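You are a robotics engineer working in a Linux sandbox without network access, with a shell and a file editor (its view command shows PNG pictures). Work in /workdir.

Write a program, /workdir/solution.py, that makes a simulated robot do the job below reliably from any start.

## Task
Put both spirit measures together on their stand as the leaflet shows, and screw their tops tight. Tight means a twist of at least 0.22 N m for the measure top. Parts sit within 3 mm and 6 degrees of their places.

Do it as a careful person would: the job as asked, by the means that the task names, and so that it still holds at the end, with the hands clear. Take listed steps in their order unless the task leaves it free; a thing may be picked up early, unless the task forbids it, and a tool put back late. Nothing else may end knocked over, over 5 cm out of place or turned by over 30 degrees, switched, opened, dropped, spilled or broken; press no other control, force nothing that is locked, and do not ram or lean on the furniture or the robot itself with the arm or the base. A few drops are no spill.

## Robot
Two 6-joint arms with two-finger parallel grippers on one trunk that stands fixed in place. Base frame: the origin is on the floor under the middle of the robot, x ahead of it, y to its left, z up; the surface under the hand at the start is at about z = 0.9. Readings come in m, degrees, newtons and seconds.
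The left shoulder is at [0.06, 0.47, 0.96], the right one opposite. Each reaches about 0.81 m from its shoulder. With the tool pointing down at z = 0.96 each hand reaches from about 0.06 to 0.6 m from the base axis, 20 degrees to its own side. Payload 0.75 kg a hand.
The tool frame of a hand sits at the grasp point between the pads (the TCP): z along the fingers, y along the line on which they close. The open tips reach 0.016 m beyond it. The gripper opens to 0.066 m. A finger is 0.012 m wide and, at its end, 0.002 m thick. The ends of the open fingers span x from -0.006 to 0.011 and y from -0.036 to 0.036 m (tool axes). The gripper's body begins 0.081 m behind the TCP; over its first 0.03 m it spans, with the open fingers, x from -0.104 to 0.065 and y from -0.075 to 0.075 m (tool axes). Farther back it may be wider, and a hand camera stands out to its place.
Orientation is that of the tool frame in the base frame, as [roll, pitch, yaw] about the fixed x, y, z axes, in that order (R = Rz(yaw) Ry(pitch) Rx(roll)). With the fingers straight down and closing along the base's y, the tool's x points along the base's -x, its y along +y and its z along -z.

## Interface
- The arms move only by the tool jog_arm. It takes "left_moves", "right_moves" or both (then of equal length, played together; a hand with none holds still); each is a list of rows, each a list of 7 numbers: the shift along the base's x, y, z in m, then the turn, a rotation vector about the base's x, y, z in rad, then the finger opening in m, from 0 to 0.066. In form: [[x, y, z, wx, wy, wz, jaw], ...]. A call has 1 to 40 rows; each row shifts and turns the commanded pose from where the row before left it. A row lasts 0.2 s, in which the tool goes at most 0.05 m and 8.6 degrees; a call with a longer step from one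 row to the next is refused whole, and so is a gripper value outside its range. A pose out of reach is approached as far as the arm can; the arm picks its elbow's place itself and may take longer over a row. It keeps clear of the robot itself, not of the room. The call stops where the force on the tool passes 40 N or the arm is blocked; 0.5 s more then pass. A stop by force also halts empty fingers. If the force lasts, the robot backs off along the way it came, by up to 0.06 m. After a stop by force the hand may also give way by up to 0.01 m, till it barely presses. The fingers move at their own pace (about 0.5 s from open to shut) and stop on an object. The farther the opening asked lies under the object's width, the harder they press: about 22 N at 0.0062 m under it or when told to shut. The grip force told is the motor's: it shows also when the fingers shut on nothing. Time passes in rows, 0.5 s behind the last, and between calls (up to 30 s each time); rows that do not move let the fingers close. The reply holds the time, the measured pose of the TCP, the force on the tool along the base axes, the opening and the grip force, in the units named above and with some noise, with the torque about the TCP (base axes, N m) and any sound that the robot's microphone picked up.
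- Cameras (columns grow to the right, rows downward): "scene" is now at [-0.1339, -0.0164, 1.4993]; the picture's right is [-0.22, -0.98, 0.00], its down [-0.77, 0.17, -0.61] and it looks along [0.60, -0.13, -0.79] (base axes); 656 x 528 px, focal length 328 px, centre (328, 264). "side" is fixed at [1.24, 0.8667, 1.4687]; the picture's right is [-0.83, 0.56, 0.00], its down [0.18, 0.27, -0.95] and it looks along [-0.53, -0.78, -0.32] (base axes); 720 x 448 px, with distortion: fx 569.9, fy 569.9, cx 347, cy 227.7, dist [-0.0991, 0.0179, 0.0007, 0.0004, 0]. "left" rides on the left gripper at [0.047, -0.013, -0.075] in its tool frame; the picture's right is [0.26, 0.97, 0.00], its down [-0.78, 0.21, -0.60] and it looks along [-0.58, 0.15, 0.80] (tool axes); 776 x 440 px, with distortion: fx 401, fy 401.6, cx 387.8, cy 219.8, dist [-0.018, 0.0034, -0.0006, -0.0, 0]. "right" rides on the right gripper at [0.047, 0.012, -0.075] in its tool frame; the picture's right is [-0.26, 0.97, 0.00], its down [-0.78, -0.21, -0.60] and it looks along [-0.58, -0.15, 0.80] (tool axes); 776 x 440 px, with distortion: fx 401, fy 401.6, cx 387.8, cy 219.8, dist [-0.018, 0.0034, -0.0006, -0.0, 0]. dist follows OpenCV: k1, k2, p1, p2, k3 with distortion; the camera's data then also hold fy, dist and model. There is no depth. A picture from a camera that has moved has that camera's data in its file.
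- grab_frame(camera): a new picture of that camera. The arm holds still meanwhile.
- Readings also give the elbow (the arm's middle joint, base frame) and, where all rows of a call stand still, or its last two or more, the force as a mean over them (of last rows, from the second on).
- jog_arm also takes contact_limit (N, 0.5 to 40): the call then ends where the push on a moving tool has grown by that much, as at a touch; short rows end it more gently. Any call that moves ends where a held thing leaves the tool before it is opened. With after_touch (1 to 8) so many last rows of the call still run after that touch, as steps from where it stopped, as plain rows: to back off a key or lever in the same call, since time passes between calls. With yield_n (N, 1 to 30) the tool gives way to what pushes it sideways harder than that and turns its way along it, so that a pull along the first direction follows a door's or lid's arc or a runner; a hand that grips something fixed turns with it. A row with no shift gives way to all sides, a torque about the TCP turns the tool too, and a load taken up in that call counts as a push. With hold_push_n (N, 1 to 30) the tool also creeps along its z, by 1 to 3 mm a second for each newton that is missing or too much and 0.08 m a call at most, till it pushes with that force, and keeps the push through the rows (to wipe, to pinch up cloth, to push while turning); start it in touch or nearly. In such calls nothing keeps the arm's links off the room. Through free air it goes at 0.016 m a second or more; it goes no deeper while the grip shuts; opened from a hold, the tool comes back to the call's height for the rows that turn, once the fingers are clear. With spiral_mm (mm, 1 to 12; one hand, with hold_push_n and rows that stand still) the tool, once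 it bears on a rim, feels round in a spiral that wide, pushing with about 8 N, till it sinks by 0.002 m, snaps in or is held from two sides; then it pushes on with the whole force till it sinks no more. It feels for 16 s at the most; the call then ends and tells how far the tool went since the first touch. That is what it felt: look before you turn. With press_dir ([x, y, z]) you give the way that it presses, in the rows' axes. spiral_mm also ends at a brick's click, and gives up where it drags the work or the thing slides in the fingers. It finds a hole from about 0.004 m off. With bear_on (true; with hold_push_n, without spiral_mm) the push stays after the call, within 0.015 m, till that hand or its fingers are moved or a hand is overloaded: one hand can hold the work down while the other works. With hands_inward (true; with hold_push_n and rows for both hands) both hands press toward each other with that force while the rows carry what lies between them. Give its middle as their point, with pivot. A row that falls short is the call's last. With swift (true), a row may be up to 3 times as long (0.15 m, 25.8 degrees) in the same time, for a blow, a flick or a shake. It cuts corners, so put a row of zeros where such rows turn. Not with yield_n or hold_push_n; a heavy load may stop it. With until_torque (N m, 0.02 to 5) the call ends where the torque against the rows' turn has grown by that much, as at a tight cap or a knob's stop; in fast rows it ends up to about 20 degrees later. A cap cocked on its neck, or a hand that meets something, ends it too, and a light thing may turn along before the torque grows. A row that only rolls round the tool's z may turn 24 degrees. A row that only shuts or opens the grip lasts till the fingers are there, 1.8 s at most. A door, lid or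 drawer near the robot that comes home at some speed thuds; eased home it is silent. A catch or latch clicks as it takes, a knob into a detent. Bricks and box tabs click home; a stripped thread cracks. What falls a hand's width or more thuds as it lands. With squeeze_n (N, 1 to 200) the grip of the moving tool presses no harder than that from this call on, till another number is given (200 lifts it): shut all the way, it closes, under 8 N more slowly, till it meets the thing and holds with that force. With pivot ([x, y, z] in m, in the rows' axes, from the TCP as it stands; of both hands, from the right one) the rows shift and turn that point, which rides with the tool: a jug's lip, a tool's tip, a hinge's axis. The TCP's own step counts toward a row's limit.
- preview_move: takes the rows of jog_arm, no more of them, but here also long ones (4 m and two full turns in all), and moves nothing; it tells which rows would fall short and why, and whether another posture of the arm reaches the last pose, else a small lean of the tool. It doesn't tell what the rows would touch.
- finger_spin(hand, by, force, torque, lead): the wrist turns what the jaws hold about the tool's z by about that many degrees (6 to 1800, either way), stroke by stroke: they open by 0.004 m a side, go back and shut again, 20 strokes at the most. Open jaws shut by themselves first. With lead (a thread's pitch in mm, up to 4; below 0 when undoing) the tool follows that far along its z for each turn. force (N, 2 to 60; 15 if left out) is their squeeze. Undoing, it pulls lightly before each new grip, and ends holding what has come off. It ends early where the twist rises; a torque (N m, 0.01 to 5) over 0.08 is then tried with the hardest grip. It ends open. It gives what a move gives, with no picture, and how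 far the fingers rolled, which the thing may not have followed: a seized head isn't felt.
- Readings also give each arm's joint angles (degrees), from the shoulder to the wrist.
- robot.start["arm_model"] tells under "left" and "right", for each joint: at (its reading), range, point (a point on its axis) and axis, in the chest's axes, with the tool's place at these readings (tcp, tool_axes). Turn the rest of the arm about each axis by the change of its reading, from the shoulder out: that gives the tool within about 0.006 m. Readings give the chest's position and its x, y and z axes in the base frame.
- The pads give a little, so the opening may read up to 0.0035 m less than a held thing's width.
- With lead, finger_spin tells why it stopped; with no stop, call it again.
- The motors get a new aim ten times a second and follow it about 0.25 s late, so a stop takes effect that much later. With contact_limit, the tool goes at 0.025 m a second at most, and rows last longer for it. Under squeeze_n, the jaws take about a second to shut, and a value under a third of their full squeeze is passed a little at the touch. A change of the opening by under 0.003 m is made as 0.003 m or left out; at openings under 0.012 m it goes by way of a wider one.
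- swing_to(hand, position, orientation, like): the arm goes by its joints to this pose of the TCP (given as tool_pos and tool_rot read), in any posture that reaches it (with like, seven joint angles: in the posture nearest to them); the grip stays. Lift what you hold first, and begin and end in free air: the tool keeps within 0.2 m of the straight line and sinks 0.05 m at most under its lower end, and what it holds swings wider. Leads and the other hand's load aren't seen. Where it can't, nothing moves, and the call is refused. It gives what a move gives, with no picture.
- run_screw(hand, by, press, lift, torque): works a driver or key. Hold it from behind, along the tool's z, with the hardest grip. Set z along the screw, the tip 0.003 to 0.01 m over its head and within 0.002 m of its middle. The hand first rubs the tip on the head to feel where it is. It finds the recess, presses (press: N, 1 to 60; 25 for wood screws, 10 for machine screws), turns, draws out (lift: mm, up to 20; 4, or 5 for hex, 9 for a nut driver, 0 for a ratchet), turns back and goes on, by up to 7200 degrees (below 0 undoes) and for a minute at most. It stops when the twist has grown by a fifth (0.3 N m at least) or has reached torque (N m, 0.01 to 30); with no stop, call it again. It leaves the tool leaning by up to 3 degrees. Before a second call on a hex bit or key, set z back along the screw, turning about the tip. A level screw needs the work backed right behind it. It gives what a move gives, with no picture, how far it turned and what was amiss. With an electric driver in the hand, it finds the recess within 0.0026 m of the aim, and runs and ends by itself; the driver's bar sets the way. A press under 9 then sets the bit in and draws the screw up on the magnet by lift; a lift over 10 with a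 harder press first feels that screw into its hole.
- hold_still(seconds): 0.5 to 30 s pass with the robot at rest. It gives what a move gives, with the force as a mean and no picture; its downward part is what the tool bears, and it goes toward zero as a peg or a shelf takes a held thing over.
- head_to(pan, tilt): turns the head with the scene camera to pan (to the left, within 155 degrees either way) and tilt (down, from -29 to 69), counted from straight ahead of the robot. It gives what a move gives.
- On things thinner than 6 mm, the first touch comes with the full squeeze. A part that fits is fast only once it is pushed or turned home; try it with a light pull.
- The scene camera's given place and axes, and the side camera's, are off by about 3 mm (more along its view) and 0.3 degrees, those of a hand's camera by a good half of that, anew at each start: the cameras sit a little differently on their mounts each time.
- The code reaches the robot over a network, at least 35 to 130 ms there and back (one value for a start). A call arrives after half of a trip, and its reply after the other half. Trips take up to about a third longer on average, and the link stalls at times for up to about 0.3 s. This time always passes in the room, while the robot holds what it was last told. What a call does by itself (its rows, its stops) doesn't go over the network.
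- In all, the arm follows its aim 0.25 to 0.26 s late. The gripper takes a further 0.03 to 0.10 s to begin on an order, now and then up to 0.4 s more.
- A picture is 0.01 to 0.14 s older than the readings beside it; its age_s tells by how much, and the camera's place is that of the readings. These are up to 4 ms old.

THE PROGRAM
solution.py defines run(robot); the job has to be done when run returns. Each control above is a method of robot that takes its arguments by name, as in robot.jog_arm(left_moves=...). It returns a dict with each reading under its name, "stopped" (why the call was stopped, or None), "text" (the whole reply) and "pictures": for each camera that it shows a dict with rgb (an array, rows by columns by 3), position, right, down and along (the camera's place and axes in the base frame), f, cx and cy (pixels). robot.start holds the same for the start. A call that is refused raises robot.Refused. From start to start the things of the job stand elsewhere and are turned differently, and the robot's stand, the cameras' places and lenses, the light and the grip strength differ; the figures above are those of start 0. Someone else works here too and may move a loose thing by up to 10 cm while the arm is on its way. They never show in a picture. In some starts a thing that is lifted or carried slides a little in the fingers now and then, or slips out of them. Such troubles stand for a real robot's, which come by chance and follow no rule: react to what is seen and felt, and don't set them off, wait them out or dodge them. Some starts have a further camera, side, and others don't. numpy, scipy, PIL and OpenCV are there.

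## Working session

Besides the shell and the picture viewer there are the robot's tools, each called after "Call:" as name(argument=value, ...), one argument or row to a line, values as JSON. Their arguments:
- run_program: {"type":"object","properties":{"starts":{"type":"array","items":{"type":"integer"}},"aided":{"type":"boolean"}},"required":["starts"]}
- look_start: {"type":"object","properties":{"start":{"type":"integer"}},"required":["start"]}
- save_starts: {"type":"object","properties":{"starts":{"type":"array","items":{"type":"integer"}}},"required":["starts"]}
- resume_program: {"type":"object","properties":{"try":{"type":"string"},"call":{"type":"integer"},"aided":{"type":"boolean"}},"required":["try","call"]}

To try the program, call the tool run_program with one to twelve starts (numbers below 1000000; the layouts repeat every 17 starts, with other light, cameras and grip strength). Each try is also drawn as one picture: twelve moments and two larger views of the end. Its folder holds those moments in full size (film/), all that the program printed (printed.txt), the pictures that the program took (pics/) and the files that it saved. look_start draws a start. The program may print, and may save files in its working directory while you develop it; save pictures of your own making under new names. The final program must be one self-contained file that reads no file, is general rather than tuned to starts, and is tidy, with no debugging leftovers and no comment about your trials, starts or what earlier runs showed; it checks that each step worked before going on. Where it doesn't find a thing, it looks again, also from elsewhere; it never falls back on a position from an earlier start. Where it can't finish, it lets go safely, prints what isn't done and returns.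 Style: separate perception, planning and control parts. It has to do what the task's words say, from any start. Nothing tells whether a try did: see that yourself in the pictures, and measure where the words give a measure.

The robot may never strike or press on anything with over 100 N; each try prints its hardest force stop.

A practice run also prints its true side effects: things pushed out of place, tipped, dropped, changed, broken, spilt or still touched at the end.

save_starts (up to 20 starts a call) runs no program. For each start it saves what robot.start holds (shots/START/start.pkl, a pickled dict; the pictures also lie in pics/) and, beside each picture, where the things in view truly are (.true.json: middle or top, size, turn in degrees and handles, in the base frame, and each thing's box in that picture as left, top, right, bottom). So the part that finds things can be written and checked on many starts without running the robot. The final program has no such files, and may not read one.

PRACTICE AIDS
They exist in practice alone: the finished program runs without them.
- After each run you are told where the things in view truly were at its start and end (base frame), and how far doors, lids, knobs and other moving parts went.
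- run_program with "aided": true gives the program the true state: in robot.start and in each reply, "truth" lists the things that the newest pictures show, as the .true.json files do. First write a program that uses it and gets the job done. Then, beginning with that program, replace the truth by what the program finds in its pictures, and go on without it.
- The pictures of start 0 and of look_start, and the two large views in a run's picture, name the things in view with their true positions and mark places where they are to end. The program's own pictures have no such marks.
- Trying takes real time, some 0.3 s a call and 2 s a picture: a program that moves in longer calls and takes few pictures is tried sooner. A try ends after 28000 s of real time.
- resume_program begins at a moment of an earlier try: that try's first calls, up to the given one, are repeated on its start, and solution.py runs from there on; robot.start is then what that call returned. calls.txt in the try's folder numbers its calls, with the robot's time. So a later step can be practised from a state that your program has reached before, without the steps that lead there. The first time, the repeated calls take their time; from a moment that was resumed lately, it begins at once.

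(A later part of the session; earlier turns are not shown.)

```bash
cd /workdir; cat src/d_world2.py src/f_arm.py
```

```text
class Bench:
    """What is known about the table: the stand, the parts on its rods, and the loose parts."""

    def __init__(self, rig):
        self.rig = rig
        self.stand = None
        self.loose = []
        self.stacks = {rod: [] for rod in RODS}
        self.holders = []       # places of the rails on which the seal rings are laid out
        self.bare = None        # points where the table may be used
        self.unknown = None     # points where it may not

    @contextmanager
    def supposing(self, thing, place):
        """Lets a thing stand upright at another place for a while."""
        before = thing.place, thing.rest
        thing.place, thing.rest = place, UPRIGHT
        try:
            yield
        finally:
            thing.place, thing.rest = before

    def seen_from(self, view, frame):
        return inverse(self.rig.camera(view)) @ frame

    def assembly(self):
        """The shape of the stand with the parts on its rods."""
        return STAND.shape + [solid for rod in RODS for kind in self.stacks[rod]
                              for solid in moved(kind.shape, rod.at(rod.seats[kind]))]

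    def behind_stand(self, view):
        """The view, with the stand and its parts counted among what blocks it."""
        return view.behind(self.assembly(), self.seen_from(view, self.stand.frame))

    def of_kind(self, kind):
        return [thing for thing in self.loose if thing.kind is kind]

    def missing(self, kind):
        return kind.count - len(self.of_kind(kind)) - sum(kind in stack for stack in self.stacks.values())

    # ---- the stand

    def find_stand(self, view):
        """Searches the table for the stand; one that was known keeps facing the same way."""
        finds = search_table(view, self.rig.camera(view), STAND, UPRIGHT, (0.2, -0.4), (0.75, 0.4), keep=3)
        if not finds or finds[0][0] < (0.45 if self.stand else 0.7):
            return False
        place = finds[0][1].place
        if self.stand:
            place[2] = self.stand.place[2] + wrap(place[2] - self.stand.place[2], np.pi)
        self.stand = Thing(STAND, place, UPRIGHT)
        return True

    def learn_fingers(self, view):
        """Sights the hand's own fingers, which tells how the camera sits on it."""
        frame = inverse(self.rig.camera_on_hand(view.hand))
        fit = locate(view.unblocked(), [FingerTips(view.opening)], frame, doubt_of(frame, 2 * MM, 0.004))
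        if fit.support > 0.7:
            self.rig.record(view, None, fit)
            self.rig.adjust()

    def learn_arm(self, view):
        """Sights the stand with an arm whose errors may still be large."""
        frame = self.seen_from(view, self.stand.frame)
        swing = np.vstack([np.cross(np.eye(3), frame[:3, 3] + (0, 0, 0.08)).T, np.eye(3)])
        known = any(s.hand == view.hand and s.thing for s in self.rig.sightings)
        doubt = swing @ swing.T * (0.02 if known else 0.035) ** 2 + doubt_of(frame, 0.005, 0.003, 0.02)
        fit = locate(view, STAND.shape, frame, doubt, trials=12000)
        if fit.support > 0.6:
            self.rig.record(view, self.stand, fit)
            self.rig.adjust(6)
        return fit.support > 0.6

    def face_stand(self, views):
        """Settles which of the rods is the tall one; tells whether the stand had to be turned round."""
        tip = [Tube(SHORT_ROD.tip / MM + 3, TALL_ROD.tip / MM, 3)]
        lead = 0
        for view in views:
            for side in (1, -1):
                frame = self.seen_from(view, self.stand.frame @ pose((side * TALL_ROD.offset, 0, 0)))
                fit = fit_shape(view, tip, frame, doubt_of(frame, 0.5 * MM, 0.005), (4, 3, 2))
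                lead += side * (fit.support - 0.4) * (fit.share > 0.6)
        self.stand.place[2] += np.pi * (lead < 0)
        return lead < 0

    def fit_stand(self, view, shift, spin):
        frame = self.seen_from(view, self.stand.frame)
        doubt = doubt_of(frame, (shift, shift, 0.7 * MM), 0.2 * DEG, spin)
        return locate(view, self.assembly(), frame, doubt, trials=int(400 * shift / MM), starts=2 + (shift > 3 * MM))

    def rods_moved(self, view, fit):
        """By how much a fit has the rods away from where they were thought to be."""
        rods = [rod.at(0.1) for rod in RODS]
        return length((apply(self.rig.camera(view) @ fit.frame, rods) - apply(self.stand.frame, rods))[:, :2]).max()

    def track_stand(self, view):
        """Sights the stand near its known place; tells whether it is there."""
        fit = self.fit_stand(view, 1.5 * MM, 0.7 * DEG)
        if fit.support < 0.6:
            fit = max(fit, self.fit_stand(view, 10 * MM, 7 * DEG), key=lambda fit: fit.support)
        if fit.support < 0.5 or fit.share < 0.4:
            return False
        if self.rods_moved(view, fit) > 1.5 * MM:
            self.stand = Thing(STAND, place_of(self.rig.camera(view) @ fit.frame), UPRIGHT)
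        self.rig.record(view, self.stand, fit)
        self.rig.adjust(3)
        return True

    def stand_in_place(self, view):
        """Whether a picture that shows only some of the stand agrees with its known place."""
        fit = self.fit_stand(view, 1.5 * MM, 0.7 * DEG)
        return fit.share < 0.1 or fit.support > 0.3 and self.rods_moved(view, fit) < 4 * MM

    def dragged(self, rod, shift):
        """Notes that the stand has been pulled by a rod, so that it swings round like a trailer."""
        point, yaw = apply(self.stand.frame, rod.at(0)), self.stand.place[2]
        for step in [shift / 10] * 10:
            point, yaw = point + step, yaw + np.sign(rod.offset) * (step @ turn(2, yaw)[:, 1]) / 0.24
        self.stand = Thing(STAND, np.r_[point[:2] - rod.offset * turn(2, yaw)[:2, 0], yaw], UPRIGHT)

    def sight_mounted(self, view, kind, rod, lift=0.0, spread=2 * MM):
        """Fits a part on its rod: its merit, and its frame as seen from its seat."""
        seat = self.seen_from(view, self.stand.frame @ pose(rod.at(rod.seats[kind])))
        view = self.behind_stand(view)
        doubt = doubt_of(seat, (0.7 * MM, 0.7 * MM, spread), 1.5 * DEG, 6 * DEG if kind.period else 0.01 * DEG)
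        fit = locate(view, kind.shape, seat @ pose((0, 0, lift)), doubt, trials=800, starts=2)
        return fit.support / kind.contrast * (fit.share > 0.3), inverse(seat) @ fit.frame

    # ---- parts in the hand

    def sight_held(self, view, kind, held):
        """A held part's frame in the tool's axes as the picture has it, or None if it is not there."""
        camera = self.rig.camera_on_hand(view.hand)
        frame, axes = inverse(camera) @ held, inverse(camera)
        if kind is RING:
            tint = tint_of(view, kind, frame)
            return held if tint is not None and tint[1] > 0.3 else None
        fits = []
        for shift, tilt in ((0.7 * MM, 1.2 * DEG), (3 * MM, 6 * DEG)):
            doubt = doubt_of(axes, (shift, 0.3 * MM, shift), (0.4 * DEG, tilt), 0.4 * DEG)
            doubt += doubt_of(frame, 0, 0, 2 * tilt * bool(kind.period))
            fits.append(locate(view, kind.shape, frame, doubt, trials=1500, starts=2))
        steady, slid = fits
        return camera @ (slid if slid.support > steady.support + 0.08 else steady).frame

    # ---- loose parts

    def sight(self, view, thing, spread=3 * MM):
        """Fits a loose thing near its known place; returns the merit and the fit."""
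        spin = 4 * DEG if thing.oriented else 0.01 * DEG
        doubt = doubt_of(self.seen_from(view, pose()), (spread, spread, 1.5 * MM), 0.5 * DEG, spin)
        fit = locate(view, thing.kind.shape, self.seen_from(view, thing.frame), doubt, trials=500, starts=1)
        return merit_of(view, thing, fit), fit

    def confirm(self, view, thing):
        """Sights a thing from close by; if it is not there, it is struck off."""
        merit, fit = self.sight(self.behind_stand(view), thing)
        if merit < 0.6:
            self.loose.remove(thing)
            return False
        if thing.distance((self.rig.camera(view) @ fit.frame @ inverse(thing.rest))[:3, 3]) > 3 * MM:
            self.rig.forget(thing)
        self.rig.record(view, thing, fit)
        self.rig.adjust(3)
        return True

    def discover(self, views, low, high, kinds=PARTS):
        """Adds the parts that are missing and that the views agree on."""
        views = [self.behind_stand(view) for view in views]
        finds = [find for view in views for kind in kinds if self.missing(kind) for rest in rests_of(kind)
                 for find in search_table(view, self.rig.camera(view), kind, rest, low, high) if find[0] > 0.55]
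        rated = []
        for _, thing in sorted(finds, key=lambda find: -find[0]):
            if not any(other.kind is thing.kind and other.rest is thing.rest and other.distance(thing.place) < 0.012
                       for _, other, _ in rated):
                rated.append(self._rate(views, thing))
        for rating, thing, looks in sorted(rated, key=lambda entry: -entry[0]):
            room = all(other.distance(thing.place) > min(other.kind.radius, 0.02) + 0.012 for other in self.loose)
            if rating > 0.62 and room and self.missing(thing.kind):
                self.loose.append(thing)
                for view, merit, fit in looks:
                    if merit > 0.7:
                        self.rig.record(view, thing, fit)
        self.rig.adjust(5)
        self._note_holders()
        return rated

    def _rate(self, views, thing):
        looks = []
        for view in views:
            frame = self.seen_from(view, thing.frame)
            if length(frame[:3, 3]) < 0.55 and view.shows(apply(frame, thing.kind.skin)).mean() > 0.6:
                looks.append((view, *self.sight(view, thing)))
        merits = np.array([merit for _, merit, _ in looks] + [0.4])
        weights = np.array([fit.share * 0.3 / length(fit.frame[:3, 3]) for _, _, fit in looks] + [0.25])
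        return np.average(merits, weights=weights), thing, looks

    def _note_holders(self):
        rings = [thing.place[:2] for thing in self.loose if thing.on_rails]
        along = self.holders[0][2] if self.holders else np.pi / 2
        if len(rings) == 2:
            self.holders, along = [], np.arctan2(*(rings[0] - rings[1])[::-1])
        self.holders += [np.r_[ring, along] for ring in rings
                         if all(length(ring - place[:2]) > 0.01 for place in self.holders)]

    def covers(self, view, points):
        """Which of some points of the table the view shows well enough to find a part there."""
        into, view = inverse(self.rig.camera(view)), self.behind_stand(view)
        corners = np.array([(1, 1, 0), (1, -1, 1), (-1, -1, 0), (-1, 1, 1)]) * 0.018
        return np.all([view.shows(apply(into, points + corner)) for corner in corners]
                      + [length(apply(into, points)) < 0.42], 0)

    def chart(self, views):
        """Marks out the bare table among the parts."""
        known = np.vstack([apply(thing.frame, thing.kind.skin)[:, :2] for thing in self.loose + [self.stand]])
        grid = np.stack(np.meshgrid(np.arange(10, 85), np.arange(-85, 86)), -1).reshape(-1, 2) * 0.01
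        sides = ConvexHull(known).equations
        among = (grid @ sides[:, :2].T + sides[:, 2]).max(1) < 0.03
        plain = cKDTree(known).query(grid)[0] < 0.02
        for view in views:
            points = apply(inverse(self.rig.camera(view)), np.c_[grid, np.full(len(grid), TABLE)])
            tints = view.tints[view.at(points)]
            plain |= view.shows(points) & (points[:, 2] > 0.05) & (tints[:, 0] > -0.5) & (length(tints[:, 1:]) < 0.06)
        self.bare, self.unknown = grid[among & plain], grid[~(among & plain)]


def rests_of(kind):
    return [ON_RAILS, UPRIGHT] if kind is RING else [UPRIGHT]


# ======================================================================================
# Control
# ======================================================================================

class Setback(Exception):
    """Something did not go as planned; it is worth another try."""


class Stuck(Exception):
    """The job cannot be finished."""


class Arm:
    """Moves one arm through true poses, making up for the sag and the friction of its joints."""

    PLAY = np.array([3.0, 15.0, 6.0, 2.5, 5.0, 2.0]) * 1e-3    # command needed to start a joint

    def __init__(self, robot, rig, hand):
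        self.robot, self.rig, self.hand = robot, rig, hand
        self.reply = robot.start
        self.command = told_pose(self.reply, hand)
        self.slack = np.zeros(6)
        self.opening = FULL_OPENING
        self.load = ()          # the kind of the part in the fingers, and its frame in the tool's axes
        self.parked = False

    @property
    def joints(self):
        return inverse_kinematics(SHOULDER[self.hand], told_pose(self.reply, self.hand))

    @property
    def tool(self):
        return self.rig.true_tool(self.hand, self.joints)

    @property
    def part(self):
        """The frame of the part that it holds."""
        return self.tool @ self.load[1]

    @property
    def gap(self):
        return self.reply[self.hand + "_finger_gap"]

    def accept(self, reply, restart=False):
        """Takes in a reply; after a stop the robot commands the pose that it has reached."""
        self.reply, self.parked = reply, False
        if restart or reply["stopped"]:
            self.command, self.slack = told_pose(reply, self.hand), np.zeros(6)

    def jog(self, rows, **options):
        moves = [[*map(float, row), float(self.opening)] for row in rows]
        self.accept(self.robot.jog_arm(**{self.hand + "_moves": moves}, **options), "hold_push_n" in options)

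    def follow(self, poses, rest=1, **options):
        """Goes through closely spaced poses."""
        shoulder, previous, rows = SHOULDER[self.hand], self.joints, []
        sag = inverse_kinematics(shoulder, self.command) - previous - self.slack
        for joints in self.rig.joints_for(self.hand, np.array(poses)):
            self.slack = np.clip(self.slack + 12 * wrap(joints - previous), -self.PLAY, self.PLAY)
            command = forward_kinematics(shoulder, joints + sag + self.slack)
            step = difference(self.command, command)
            count = int(max(length(step[:3]) / 0.048, length(step[3:]) / (8.4 * DEG))) + 1
            rows += [step / count] * count
            self.command, previous = command, joints
        rows += [np.zeros(6)] * rest
        for first in range(0, len(rows), 40):
            self.jog(rows[first:first + 40], **options)
            if self.reply["stopped"]:
                raise Setback(self.reply["stopped"])

    def move(self, target, pace=0.02, rest=1, **options):
        """Goes along a straight line, by pace in each row."""
        self.follow(between(self.tool, target, pace)[1:], rest, **options)

    def settle(self, target, point, margin, tries=3):
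        """Swings the wrist alone, which sticks least, until a point of the tool is over its place in the target."""
        for _ in range(tries):
            tool = self.tool
            wrist, nose = apply(tool, [(0, 0, -WRIST_TO_TCP), point])
            miss = (apply(target, point) - nose)[:2]
            if length(miss) < margin:
                break
            if length(miss) > 4 * MM:
                self.move(target, rest=2)
                continue
            swing = Rotation.from_rotvec(np.array([-miss[1], miss[0], 0]) / (nose - wrist)[2]).as_matrix()
            self.follow([pose(wrist + swing @ (tool[:3, 3] - wrist), swing @ tool[:3, :3])])

    def set_fingers(self, opening, **options):
        self.opening = min(opening, FULL_OPENING)
        self.jog([np.zeros(6)] * 2, **options)

    def press(self, force, **options):
        """Creeps straight down until it pushes with a force."""
        self.jog([np.zeros(6)] * 2, hold_push_n=force, press_dir=[0, 0, -1], **options)

    def spin(self, degrees, torque, pitch):
        self.accept(self.robot.finger_spin(hand=self.hand, by=degrees, force=15, torque=torque, lead=pitch), True)
        self.opening = self.gap

    def look(self):
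        view = View(self.robot.grab_frame(camera=self.hand)["pictures"][self.hand], self.hand, self.gap)
        view.blockers.append((blinkers(self.gap), inverse(self.rig.camera_on_hand(self.hand))))
        return view
```

```bash
cd /workdir; cat src/e_plan.py
```

```text
# ======================================================================================
# Planning
# ======================================================================================

REACH = 0.585                   # from shoulder to wrist, with the elbow still a little bent
SKIM = 0.998                    # height of the TCP at which the fingers clear the loose parts
CRUISE = 1.11                   # the same for the stand
JOINT_LIMITS = np.array([(-100, 100), (-85, 78), (0, 160), (-120, 120), (12, 120), (-165, 165)]) * DEG
TILTS = np.array([0, 10, 20, 30, 35]) * DEG
YAWS = np.array([0, 15, -15, 30, -30, 45, -45, 60, -60, 75, -75, 90, -90, 110, -110]) * DEG
TWISTS = np.array([0, 18, -18, 36, -36]) * DEG     # of the fingers against a bar's wings or a ring's rails
LEAD_IN = 12 * MM               # by how much a part clears a rod before it is lowered onto it


def reachable(hand, tools, reach=REACH):
    joints = inverse_kinematics(SHOULDER[hand], tools)
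    stretch = length(tools[..., :3, 3] - WRIST_TO_TCP * tools[..., :3, 2] - SHOULDER[hand])
    return (stretch <= reach) & ((joints > JOINT_LIMITS[:, 0]) & (joints < JOINT_LIMITS[:, 1])).all(-1)


def bearing(hand, point):
    return np.arctan2(point[1] - SHOULDER[hand][1], point[0] - SHOULDER[hand][0])


def stance_of(hand, tool):
    """A pose as bearing, distance and height from the shoulder, yaw against the bearing, and tilt."""
    x, y, z = tool[:3, 3]
    yaw, course = np.arctan2(-tool[0, 1], tool[1, 1]), bearing(hand, (x, y))
    tilt = np.arctan2(tool[0, 2] * np.cos(yaw) + tool[1, 2] * np.sin(yaw), -tool[2, 2])
    return np.array([course, length(tool[:2, 3] - SHOULDER[hand][:2]), z, wrap(yaw - course), tilt])


def tool_of(hand, stance):
    course, distance, z, yaw, tilt = stance
    x, y = SHOULDER[hand][:2] + distance * np.array([np.cos(course), np.sin(course)])
    return pose((x, y, z), pointing(course + yaw, tilt))


def drawn_in(hand, stance):
    """The stance, brought towards the shoulder as far as is needed to reach it."""
    _, distance, z, yaw, tilt = stance
    rise = z + WRIST_TO_TCP * np.cos(tilt) - SHOULDER[hand][2]
    lean = WRIST_TO_TCP * np.sin(tilt)
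    farthest = lean * np.cos(yaw) + np.sqrt((REACH + 0.005) ** 2 - rise ** 2 - (lean * np.sin(yaw)) ** 2)
    return np.r_[stance[0], min(distance, farthest), stance[2:]]


def arch(hand, start, goal, height):
    """Poses that lead up from the start, across at a height and down to the goal."""
    first, last = stance_of(hand, start), stance_of(hand, goal)
    high = [drawn_in(hand, np.r_[end[:2], max(end[2], height), end[3:]]) for end in (first, last)]
    poses = []
    for a, b in zip([first] + high, high + [last]):
        scale = np.array([0.025 / max(a[1], b[1]), 0.025, 0.02, 7 * DEG, 5 * DEG])
        count = int(np.ceil(length((b - a) / scale) - 0.1))
        poses += [tool_of(hand, drawn_in(hand, a + (b - a) * min((k + 1) / count, 1)))
                  for k in range(count and count + 1)]
    return poses[:-1] + [goal]


def between(start, end, step=0.02):
    """Poses along the straight line from one pose to another, both included."""
    change = difference(start, end)
    count = int(max(length(change[:3]) / step, length(change[3:]) / (5 * DEG))) + 1
    return [nudged(start, change * k / count) for k in range(count + 1)]


def parking(hand):
    return tool_of(hand, (0, 0.2, 1.15, 0, 0))


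def vantage(point, yaw, tilt, height, angle=22 * DEG):
    """The pose, at a given height, from which the camera sees a point at an angle off the fingers' line."""
    rotation = pointing(yaw, tilt)
    lens = rotation @ LENS
    ahead = (height + lens[2] - point[2]) * np.tan(tilt + angle)
    return pose((*(point[:2] - lens[:2] - ahead * np.array([np.cos(yaw), np.sin(yaw)])), height), rotation)


def grasp_of(kind, tilt, twist=0.0):
    """The tool's pose in the frame of a part that it grips."""
    rotation = pointing(twist, tilt)
    pad = PAD * (kind is not TOP, 1, 1)     # a top has to sit on the axis about which the wrist rolls
    height = kind.grip[0] * MM + (kind is not RING) * 3 * MM * np.sin(tilt)
    return pose(np.array([0, 0, height]) - rotation @ pad, rotation)


def tilts_for(kind):
    return TILTS[:1] if kind is TOP else TILTS


def opening_for(kind):
    return min(kind.width + 0.022, FULL_OPENING)


def clearance(hand, tools, solids, points, load=()):
    """The least distance from the points to solids that ride with the tool, the forearm and a load."""
    least = 0.05
    for tool in tools:
        near = points[length(points - tool[:3, 3]) < 0.33]
        joints = inverse_kinematics(SHOULDER[hand], tool)
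        wrist = tool[:3, 3] - WRIST_TO_TCP * tool[:3, 2]
        forearm = (turn(2, joints[0]) @ turn(1, joints[1] + joints[2]))[:, 2]
        beside = near - wrist - np.clip((near - wrist) @ forearm, -FOREARM, 0)[:, None] * forearm
        local = apply(inverse(tool), near)
        gaps = [solid.distance(local) for solid in solids] + [length(beside) - FOREARM_RADIUS]
        if load:
            kind, held = load
            gaps += [solid.distance(apply(inverse(held), local)) for solid in kind.shape]
        lowest = min(apply(tool, box.corners)[:, 2].min() for box in GRIPPER_BODY)
        least = min(least, lowest - TABLE, *(gap.min(initial=least) for gap in gaps))
    return least


@dataclass
class Pick:
    hand: str
    thing: Thing
    grasp: np.ndarray           # the tool's pose in the thing's frame
    spin: float                 # turn of that frame about its axis, for round things
    hover: np.ndarray = None    # the tool's pose for a last look at the thing
    cost: float = 0.0

    @property
    def frame(self):
        return self.thing.frame @ pose(rotation=turn(2, self.spin))


@dataclass
class Mounting:
    spin: float                 # turn of the part against the stand
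    release: float              # height of the part at which it is let go
    hover: np.ndarray           # the tool's pose for a last look at part and stand
    cost: float


class Planner:
    """Chooses poses and paths that are within reach and touch nothing."""

    def __init__(self, bench):
        self.bench = bench

    def obstacles(self, but=None):
        """Points on all things on the table, leaving out one loose thing or one rod with its parts."""
        bench = self.bench
        if bench.stand is None:
            return np.zeros((0, 3))
        own = [STAND.shape[0].skin(8 * MM)] + [self.stack_skin(rod) for rod in RODS if rod is not but]
        points = [apply(bench.stand.frame, np.vstack(own))]
        points += [apply(thing.frame, thing.kind.skin) for thing in bench.loose if thing is not but]
        points += [apply(on_table(place), RAILS) for place in bench.holders]
        return np.vstack(points)

    def stack_skin(self, rod):
        return np.vstack([skin(rod.shape, 4 * MM)]
                         + [kind.skin + rod.at(rod.seats[kind]) for kind in self.bench.stacks[rod]])

    def route(self, hand, start, goal, opening, load=()):
        """The lowest arch from one pose to another that keeps well clear of everything."""
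        solids, points = fingers(opening) + GRIPPER_BODY, self.obstacles()
        needed = min(0.018, clearance(hand, [start, goal], solids, points, load) - 0.002)
        routes = []
        for height in (0, SKIM + 0.015, 1.06, CRUISE, CRUISE + 0.03):
            poses = arch(hand, start, goal, height)
            routes.append((clearance(hand, poses, solids, points, load), poses))
            if routes[-1][0] >= needed:
                return poses
        return max(routes, key=lambda route: route[0])[1]

    def hover(self, hand, point, yaws, tilt, heights, load=(), angle=22 * DEG):
        """The first pose, over the given yaws and heights, from which a point is seen past the stand."""
        bench = self.bench
        solids, points = fingers(FULL_OPENING) + GRIPPER_BODY, self.obstacles()
        into = inverse(bench.stand.frame)
        for yaw, height in itertools.product(yaws, heights):
            tool = vantage(point, yaw, tilt, height, angle)
            in_sight = length(apply(into, point)[:2]) < 0.06 or not hidden(
                bench.assembly(), apply(into, [point]), apply(into @ tool, LENS))[0]
            if in_sight and reachable(hand, tool) and clearance(hand, [tool], solids, points, load) > 0.012:
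                return tool
        return None

    def lookouts(self, hand, point, angle=27 * DEG):
        """Poses from which a point and its surroundings are seen, from several sides."""
        for yaw in bearing(hand, point) + YAWS[[0, 3, 4, 7, 8]]:
            tool = self.hover(hand, np.asarray(point), [yaw], 20 * DEG, [CRUISE], angle=angle)
            if tool is not None:
                yield tool

    def first_looks(self, hand):
        """Poses from which a hand sees the stand (the first two) and its own side of the table."""
        side, stand = np.sign(SHOULDER[hand][1]), self.bench.stand.place
        looks = [(stand[:2] - back * np.array([np.cos(yaw), np.sin(yaw)]), yaw, tilt) for yaw, back, tilt in
                 ((-50 * DEG * side, 0.13, 15 * DEG), (-5 * DEG * side, 0.12, 10 * DEG))]
        looks += [((stand[0] - back, y * side), 0.0, 15 * DEG)
                  for back, y in ((0.22, 0.17), (0.06, 0.2), (0.06, 0.5), (0.22, 0.5))]
        tools = [pose((*spot, CRUISE), pointing(yaw, tilt)) for spot, yaw, tilt in looks]
        return [tool_of(hand, drawn_in(hand, stance_of(hand, tool))) for tool in tools]

    def picks(self, thing, tilts=TILTS):
        """The ways of picking a thing up, the easiest first."""
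        kind, frame = thing.kind, thing.frame
        points, options = self.obstacles(thing), []
        solids = fingers(opening_for(kind)) + GRIPPER_BODY
        for hand, tilt in itertools.product(HANDS, tilts):
            if kind.period:
                turns = itertools.product((0, np.pi), TWISTS)
            elif thing.on_rails:
                along = min(self.bench.holders, key=thing.distance)[2] + np.pi / 2 - heading(frame)
                turns = [(along + side + twist, 0.0) for side in (0, np.pi) for twist in TWISTS[:3]]
            else:
                turns = [(bearing(hand, frame[:3, 3]) + offset - heading(frame), 0.0) for offset in YAWS]
            for spin, twist in turns:
                pick = Pick(hand, thing, grasp_of(kind, tilt, twist), spin)
                tool = pick.frame @ pick.grasp
                tools = np.array(between(tool, raised(tool, kind.height + LEAD_IN), 0.03))
                if reachable(hand, tools).all():
                    pick.cost = strain(hand, tool) + abs(tilt - 12 * DEG)
                    options.append((pick, tools, heading(pick.frame) + twist, tilt))
        for pick, tools, yaw, tilt in sorted(options, key=lambda option: option[0].cost):
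            room = clearance(pick.hand, tools, solids, points)
            if room > (0.002 if kind is RING else 0.006):
                middle = apply(frame, (0, 0, kind.height / 2))
                pick.hover = self.hover(pick.hand, middle, (yaw, bearing(pick.hand, middle)), tilt, (SKIM, 1.05, CRUISE))
                if pick.hover is not None:
                    yield pick

    def over_rod(self, rod, height, spin):
        """The frame of a part that is centred on a rod."""
        return self.bench.stand.frame @ pose(rod.at(height), turn(2, spin))

    def mounting(self, hand, kind, held, rod):
        """The easiest way of lowering a held part onto a rod, or None."""
        stand, grasp, best = self.bench.stand.frame, inverse(held), None
        others, own = self.obstacles(rod), apply(stand, self.stack_skin(rod))
        others = others[others[:, 2] > TABLE + 0.023]
        solids = fingers(kind.width + 0.012) + GRIPPER_BODY
        facing = bearing(hand, apply(stand, rod.at(0))) - heading(stand) - np.arctan2(-grasp[0, 1], grasp[1, 1])
        for spin in (0.0, np.pi) if kind.period else facing + YAWS:
            high = self.over_rod(rod, rod.summit(kind) + LEAD_IN, spin) @ grasp
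            cost = strain(hand, high)
            if best and cost > best.cost or not reachable(hand, high):
                continue
            for release in rod.seats[kind] + np.arange(0, 10 if kind is SPRING else 7, 3) * MM:
                low = self.over_rod(rod, release, spin) @ grasp
                if clearance(hand, [low], GRIPPER_BODY, own) > 2 * MM:
                    break
            else:
                continue
            cost += (release - rod.seats[kind]) / 0.02
            tools = np.array(between(low, high, 0.03))
            if best and cost > best.cost or not reachable(hand, tools).all():
                continue
            if clearance(hand, tools, solids, others) > 0.007:
                course, _, height, yaw, tilt = stance_of(hand, high)
                hover = self.hover(hand, apply(stand, rod.at(0.022)), (course + yaw, course), tilt,
                                   (height, height + 0.03), (kind, held))
                best = best if hover is None else Mounting(spin, release, hover, cost)
        return best

    def mounters(self, kind, rod):
        """The hands that could put a part of this kind on a rod."""
        grasps = [grasp_of(kind, tilt, twist) for tilt in tilts_for(kind) for twist in TWISTS[:5 if kind.period else 1]]
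        return [hand for hand in HANDS if any(self.mounting(hand, kind, inverse(grasp), rod) for grasp in grasps)]

    def direct(self, thing, rod):
        """The easiest pick from which a thing can go straight onto its rod, or None."""
        mountings, best, lowest = {}, None, np.inf
        for pick in self.picks(thing, tilts_for(thing.kind)):
            if pick.cost > lowest:
                break
            key = pick.hand, pick.grasp.round(4).tobytes()
            if key not in mountings:
                mountings[key] = self.mounting(pick.hand, thing.kind, inverse(pick.grasp), rod)
            if mountings[key] and pick.cost + mountings[key].cost < lowest:
                best, lowest = pick, pick.cost + mountings[key].cost
        return best

    def spots(self, thing, hand, avoid):
        """Bare places with room for a thing, well spread; those that are roomy and near a hand first."""
        bench, spots = self.bench, []
        taken = np.vstack([self.obstacles(thing)[:, :2], *avoid])
        room = cKDTree(taken).query(bench.bare)[0] - thing.kind.width / 2
        fits = (room > 0.022) & (cKDTree(bench.unknown).query(bench.bare)[0] > thing.kind.radius + 0.005)
        far = np.maximum(length(bench.bare - SHOULDER[hand][:2]), 0.42)
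        cost = 3 * far + length(bench.bare - thing.place[:2]) - 5 * np.minimum(room, 0.05)
        for spot in bench.bare[fits][np.argsort(cost[fits])]:
            if all(length(spot - other) > 0.025 for other in spots):
                spots.append(spot)
        return spots

    def setting_down(self, hand, kind, held, spot, but=None):
        """The frame in which a held part is best set down on a spot, or None."""
        grasp, points = inverse(held), self.obstacles(but)
        solids = fingers(kind.width + 0.014) + GRIPPER_BODY
        for spin in bearing(hand, spot) - np.arctan2(-grasp[0, 1], grasp[1, 1]) + YAWS[:9]:
            frame = on_table((*spot, spin))
            tools = np.array(between(frame @ grasp, raised(frame @ grasp, 0.06), 0.03))
            if reachable(hand, tools).all() and clearance(hand, tools, solids, points, (kind, held)) > 0.01:
                return frame
        return None

    def ferry(self, thing, hand, useful, avoid=()):
        """A pick, and a spot towards a hand where the thing is of use; None if there are none."""
        picks = {}
        for pick in self.picks(thing):
            picks.setdefault((pick.hand, round(pick.grasp[2, 2], 2)), pick)
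        tried = 0
        for spot in self.spots(thing, hand, avoid):
            for pick in picks.values():
                frame = self.setting_down(pick.hand, thing.kind, inverse(pick.grasp), spot, thing)
                if frame is not None:
                    with self.bench.supposing(thing, place_of(frame)):
                        if useful(thing):
                            return pick, spot
                    tried += 1
                    break
            if tried > 25:
                break
        return None

    def far_rod(self, hand):
        return max(RODS, key=lambda rod: length(apply(self.bench.stand.frame, rod.at(0)) - SHOULDER[hand]))

    def main_hand(self):
        """The hand on whose side most of the parts lie."""
        return HANDS[int(np.mean([thing.place[1] for thing in self.bench.loose] or [0]) < 0)]

    def within_reach(self, hand, place, margin=0.0):
        """Whether a hand could screw the tops onto a stand at this place."""
        tips = apply(on_table(place), [rod.at(rod.tip + LEAD_IN) for rod in RODS])
        tools = pose(tips, turn(2, bearing(hand, place))) @ grasp_of(TOP, 0.0)
        return reachable(hand, tools, REACH - margin).all()

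    def sweep(self, goal, margin=0.0):
        """Points that cover the table over which the stand slides to a goal."""
        plan = np.stack(np.meshgrid(np.linspace(-1, 1, 15) * (0.095 + margin),
                                    np.linspace(-1, 1, 7) * (0.035 + margin), [0]), -1).reshape(-1, 3)
        places = np.linspace(self.bench.stand.place, goal, 7)
        return np.vstack([apply(on_table(place), plan)[:, :2] for place in places])

    def in_the_way(self, goal):
        swept = cKDTree(self.sweep(goal))
        return [thing for thing in self.bench.loose
                if swept.query(apply(thing.frame, thing.kind.skin)[:, :2])[0].min() < 0.025]

    def stand_goal(self, hand):
        """The place within a hand's reach to which the stand is brought with the least ado."""
        bench, options = self.bench, []
        start, unknown = bench.stand.place, cKDTree(bench.unknown)
        other_shoulder = SHOULDER[hand][:2] * (1, -1)
        for spot, swing in itertools.product(bench.bare[::3], np.array([0, 12, -12, 24, -24]) * DEG):
            goal = np.r_[spot, start[2] + swing]
            if self.within_reach(hand, goal, 0.01) and not self.within_reach(hand, goal, 0.05):
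                swept = self.sweep(goal)
                strays = (unknown.query(swept)[0] < 0.008).sum()
                strays += sum((length(swept - place[:2]) < 0.055).sum() for place in bench.holders)
                options.append((3 * strays + len(self.in_the_way(goal)) + abs(swing)
                                + 10 * length(spot - start[:2]) + 10 * length(spot - other_shoulder), goal))
        return min(options, key=lambda option: option[0])[1] if options else None

    def drag(self, goal):
        """The next pull that brings the stand towards a goal: hand, rod, grasp pose and shift."""
        stand, options = self.bench.stand.frame, []
        for rod, hand, tilt, offset in itertools.product(RODS, HANDS, TILTS[-2:], YAWS[:11]):
            here = apply(stand, rod.at(0))
            shift = apply(on_table(goal), rod.at(0)) - here
            shift *= min(1, 0.1 / length(shift))
            tool = pose(here, turn(2, bearing(hand, here + shift / 2) + offset)) @ grasp_of(STAND, tilt)
            back = shifted(tool, -0.05 * np.r_[tool[:2, 2] / length(tool[:2, 2]), 0])
            ends = np.array([tool, raised(back, 0.05), shifted(tool, shift)])
            if reachable(hand, ends).all():
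                cost = strain(hand, tool) - 25 * length(apply(on_table(goal), rod.at(0)) - here)
                options.append((cost, hand, rod, tool, back, shift))
        solids = fingers(0.03) + GRIPPER_BODY
        loose = np.vstack([apply(thing.frame, thing.kind.skin) for thing in self.bench.loose])
        for _, hand, rod, tool, back, shift in sorted(options, key=lambda option: option[0]):
            way_in = [raised(back, 0.05), back] + between(back, tool)
            way_out = [shifted(step, shift) for step in way_in]
            if (clearance(hand, way_in, solids, self.obstacles(rod)) > 0.008
                    and clearance(hand, between(tool, way_out[-1]) + way_out, solids, loose) > 0.006):
                return hand, rod, way_in, shift
        return None


def strain(hand, tool):
    """A cost for poses with the wrist twisted or the arm stretched."""
    stretch = length(tool[:3, 3] - WRIST_TO_TCP * tool[:3, 2] - SHOULDER[hand])
    return 0.5 * abs(stance_of(hand, tool)[3]) + max(stretch - 0.55, 0) / 0.04
```

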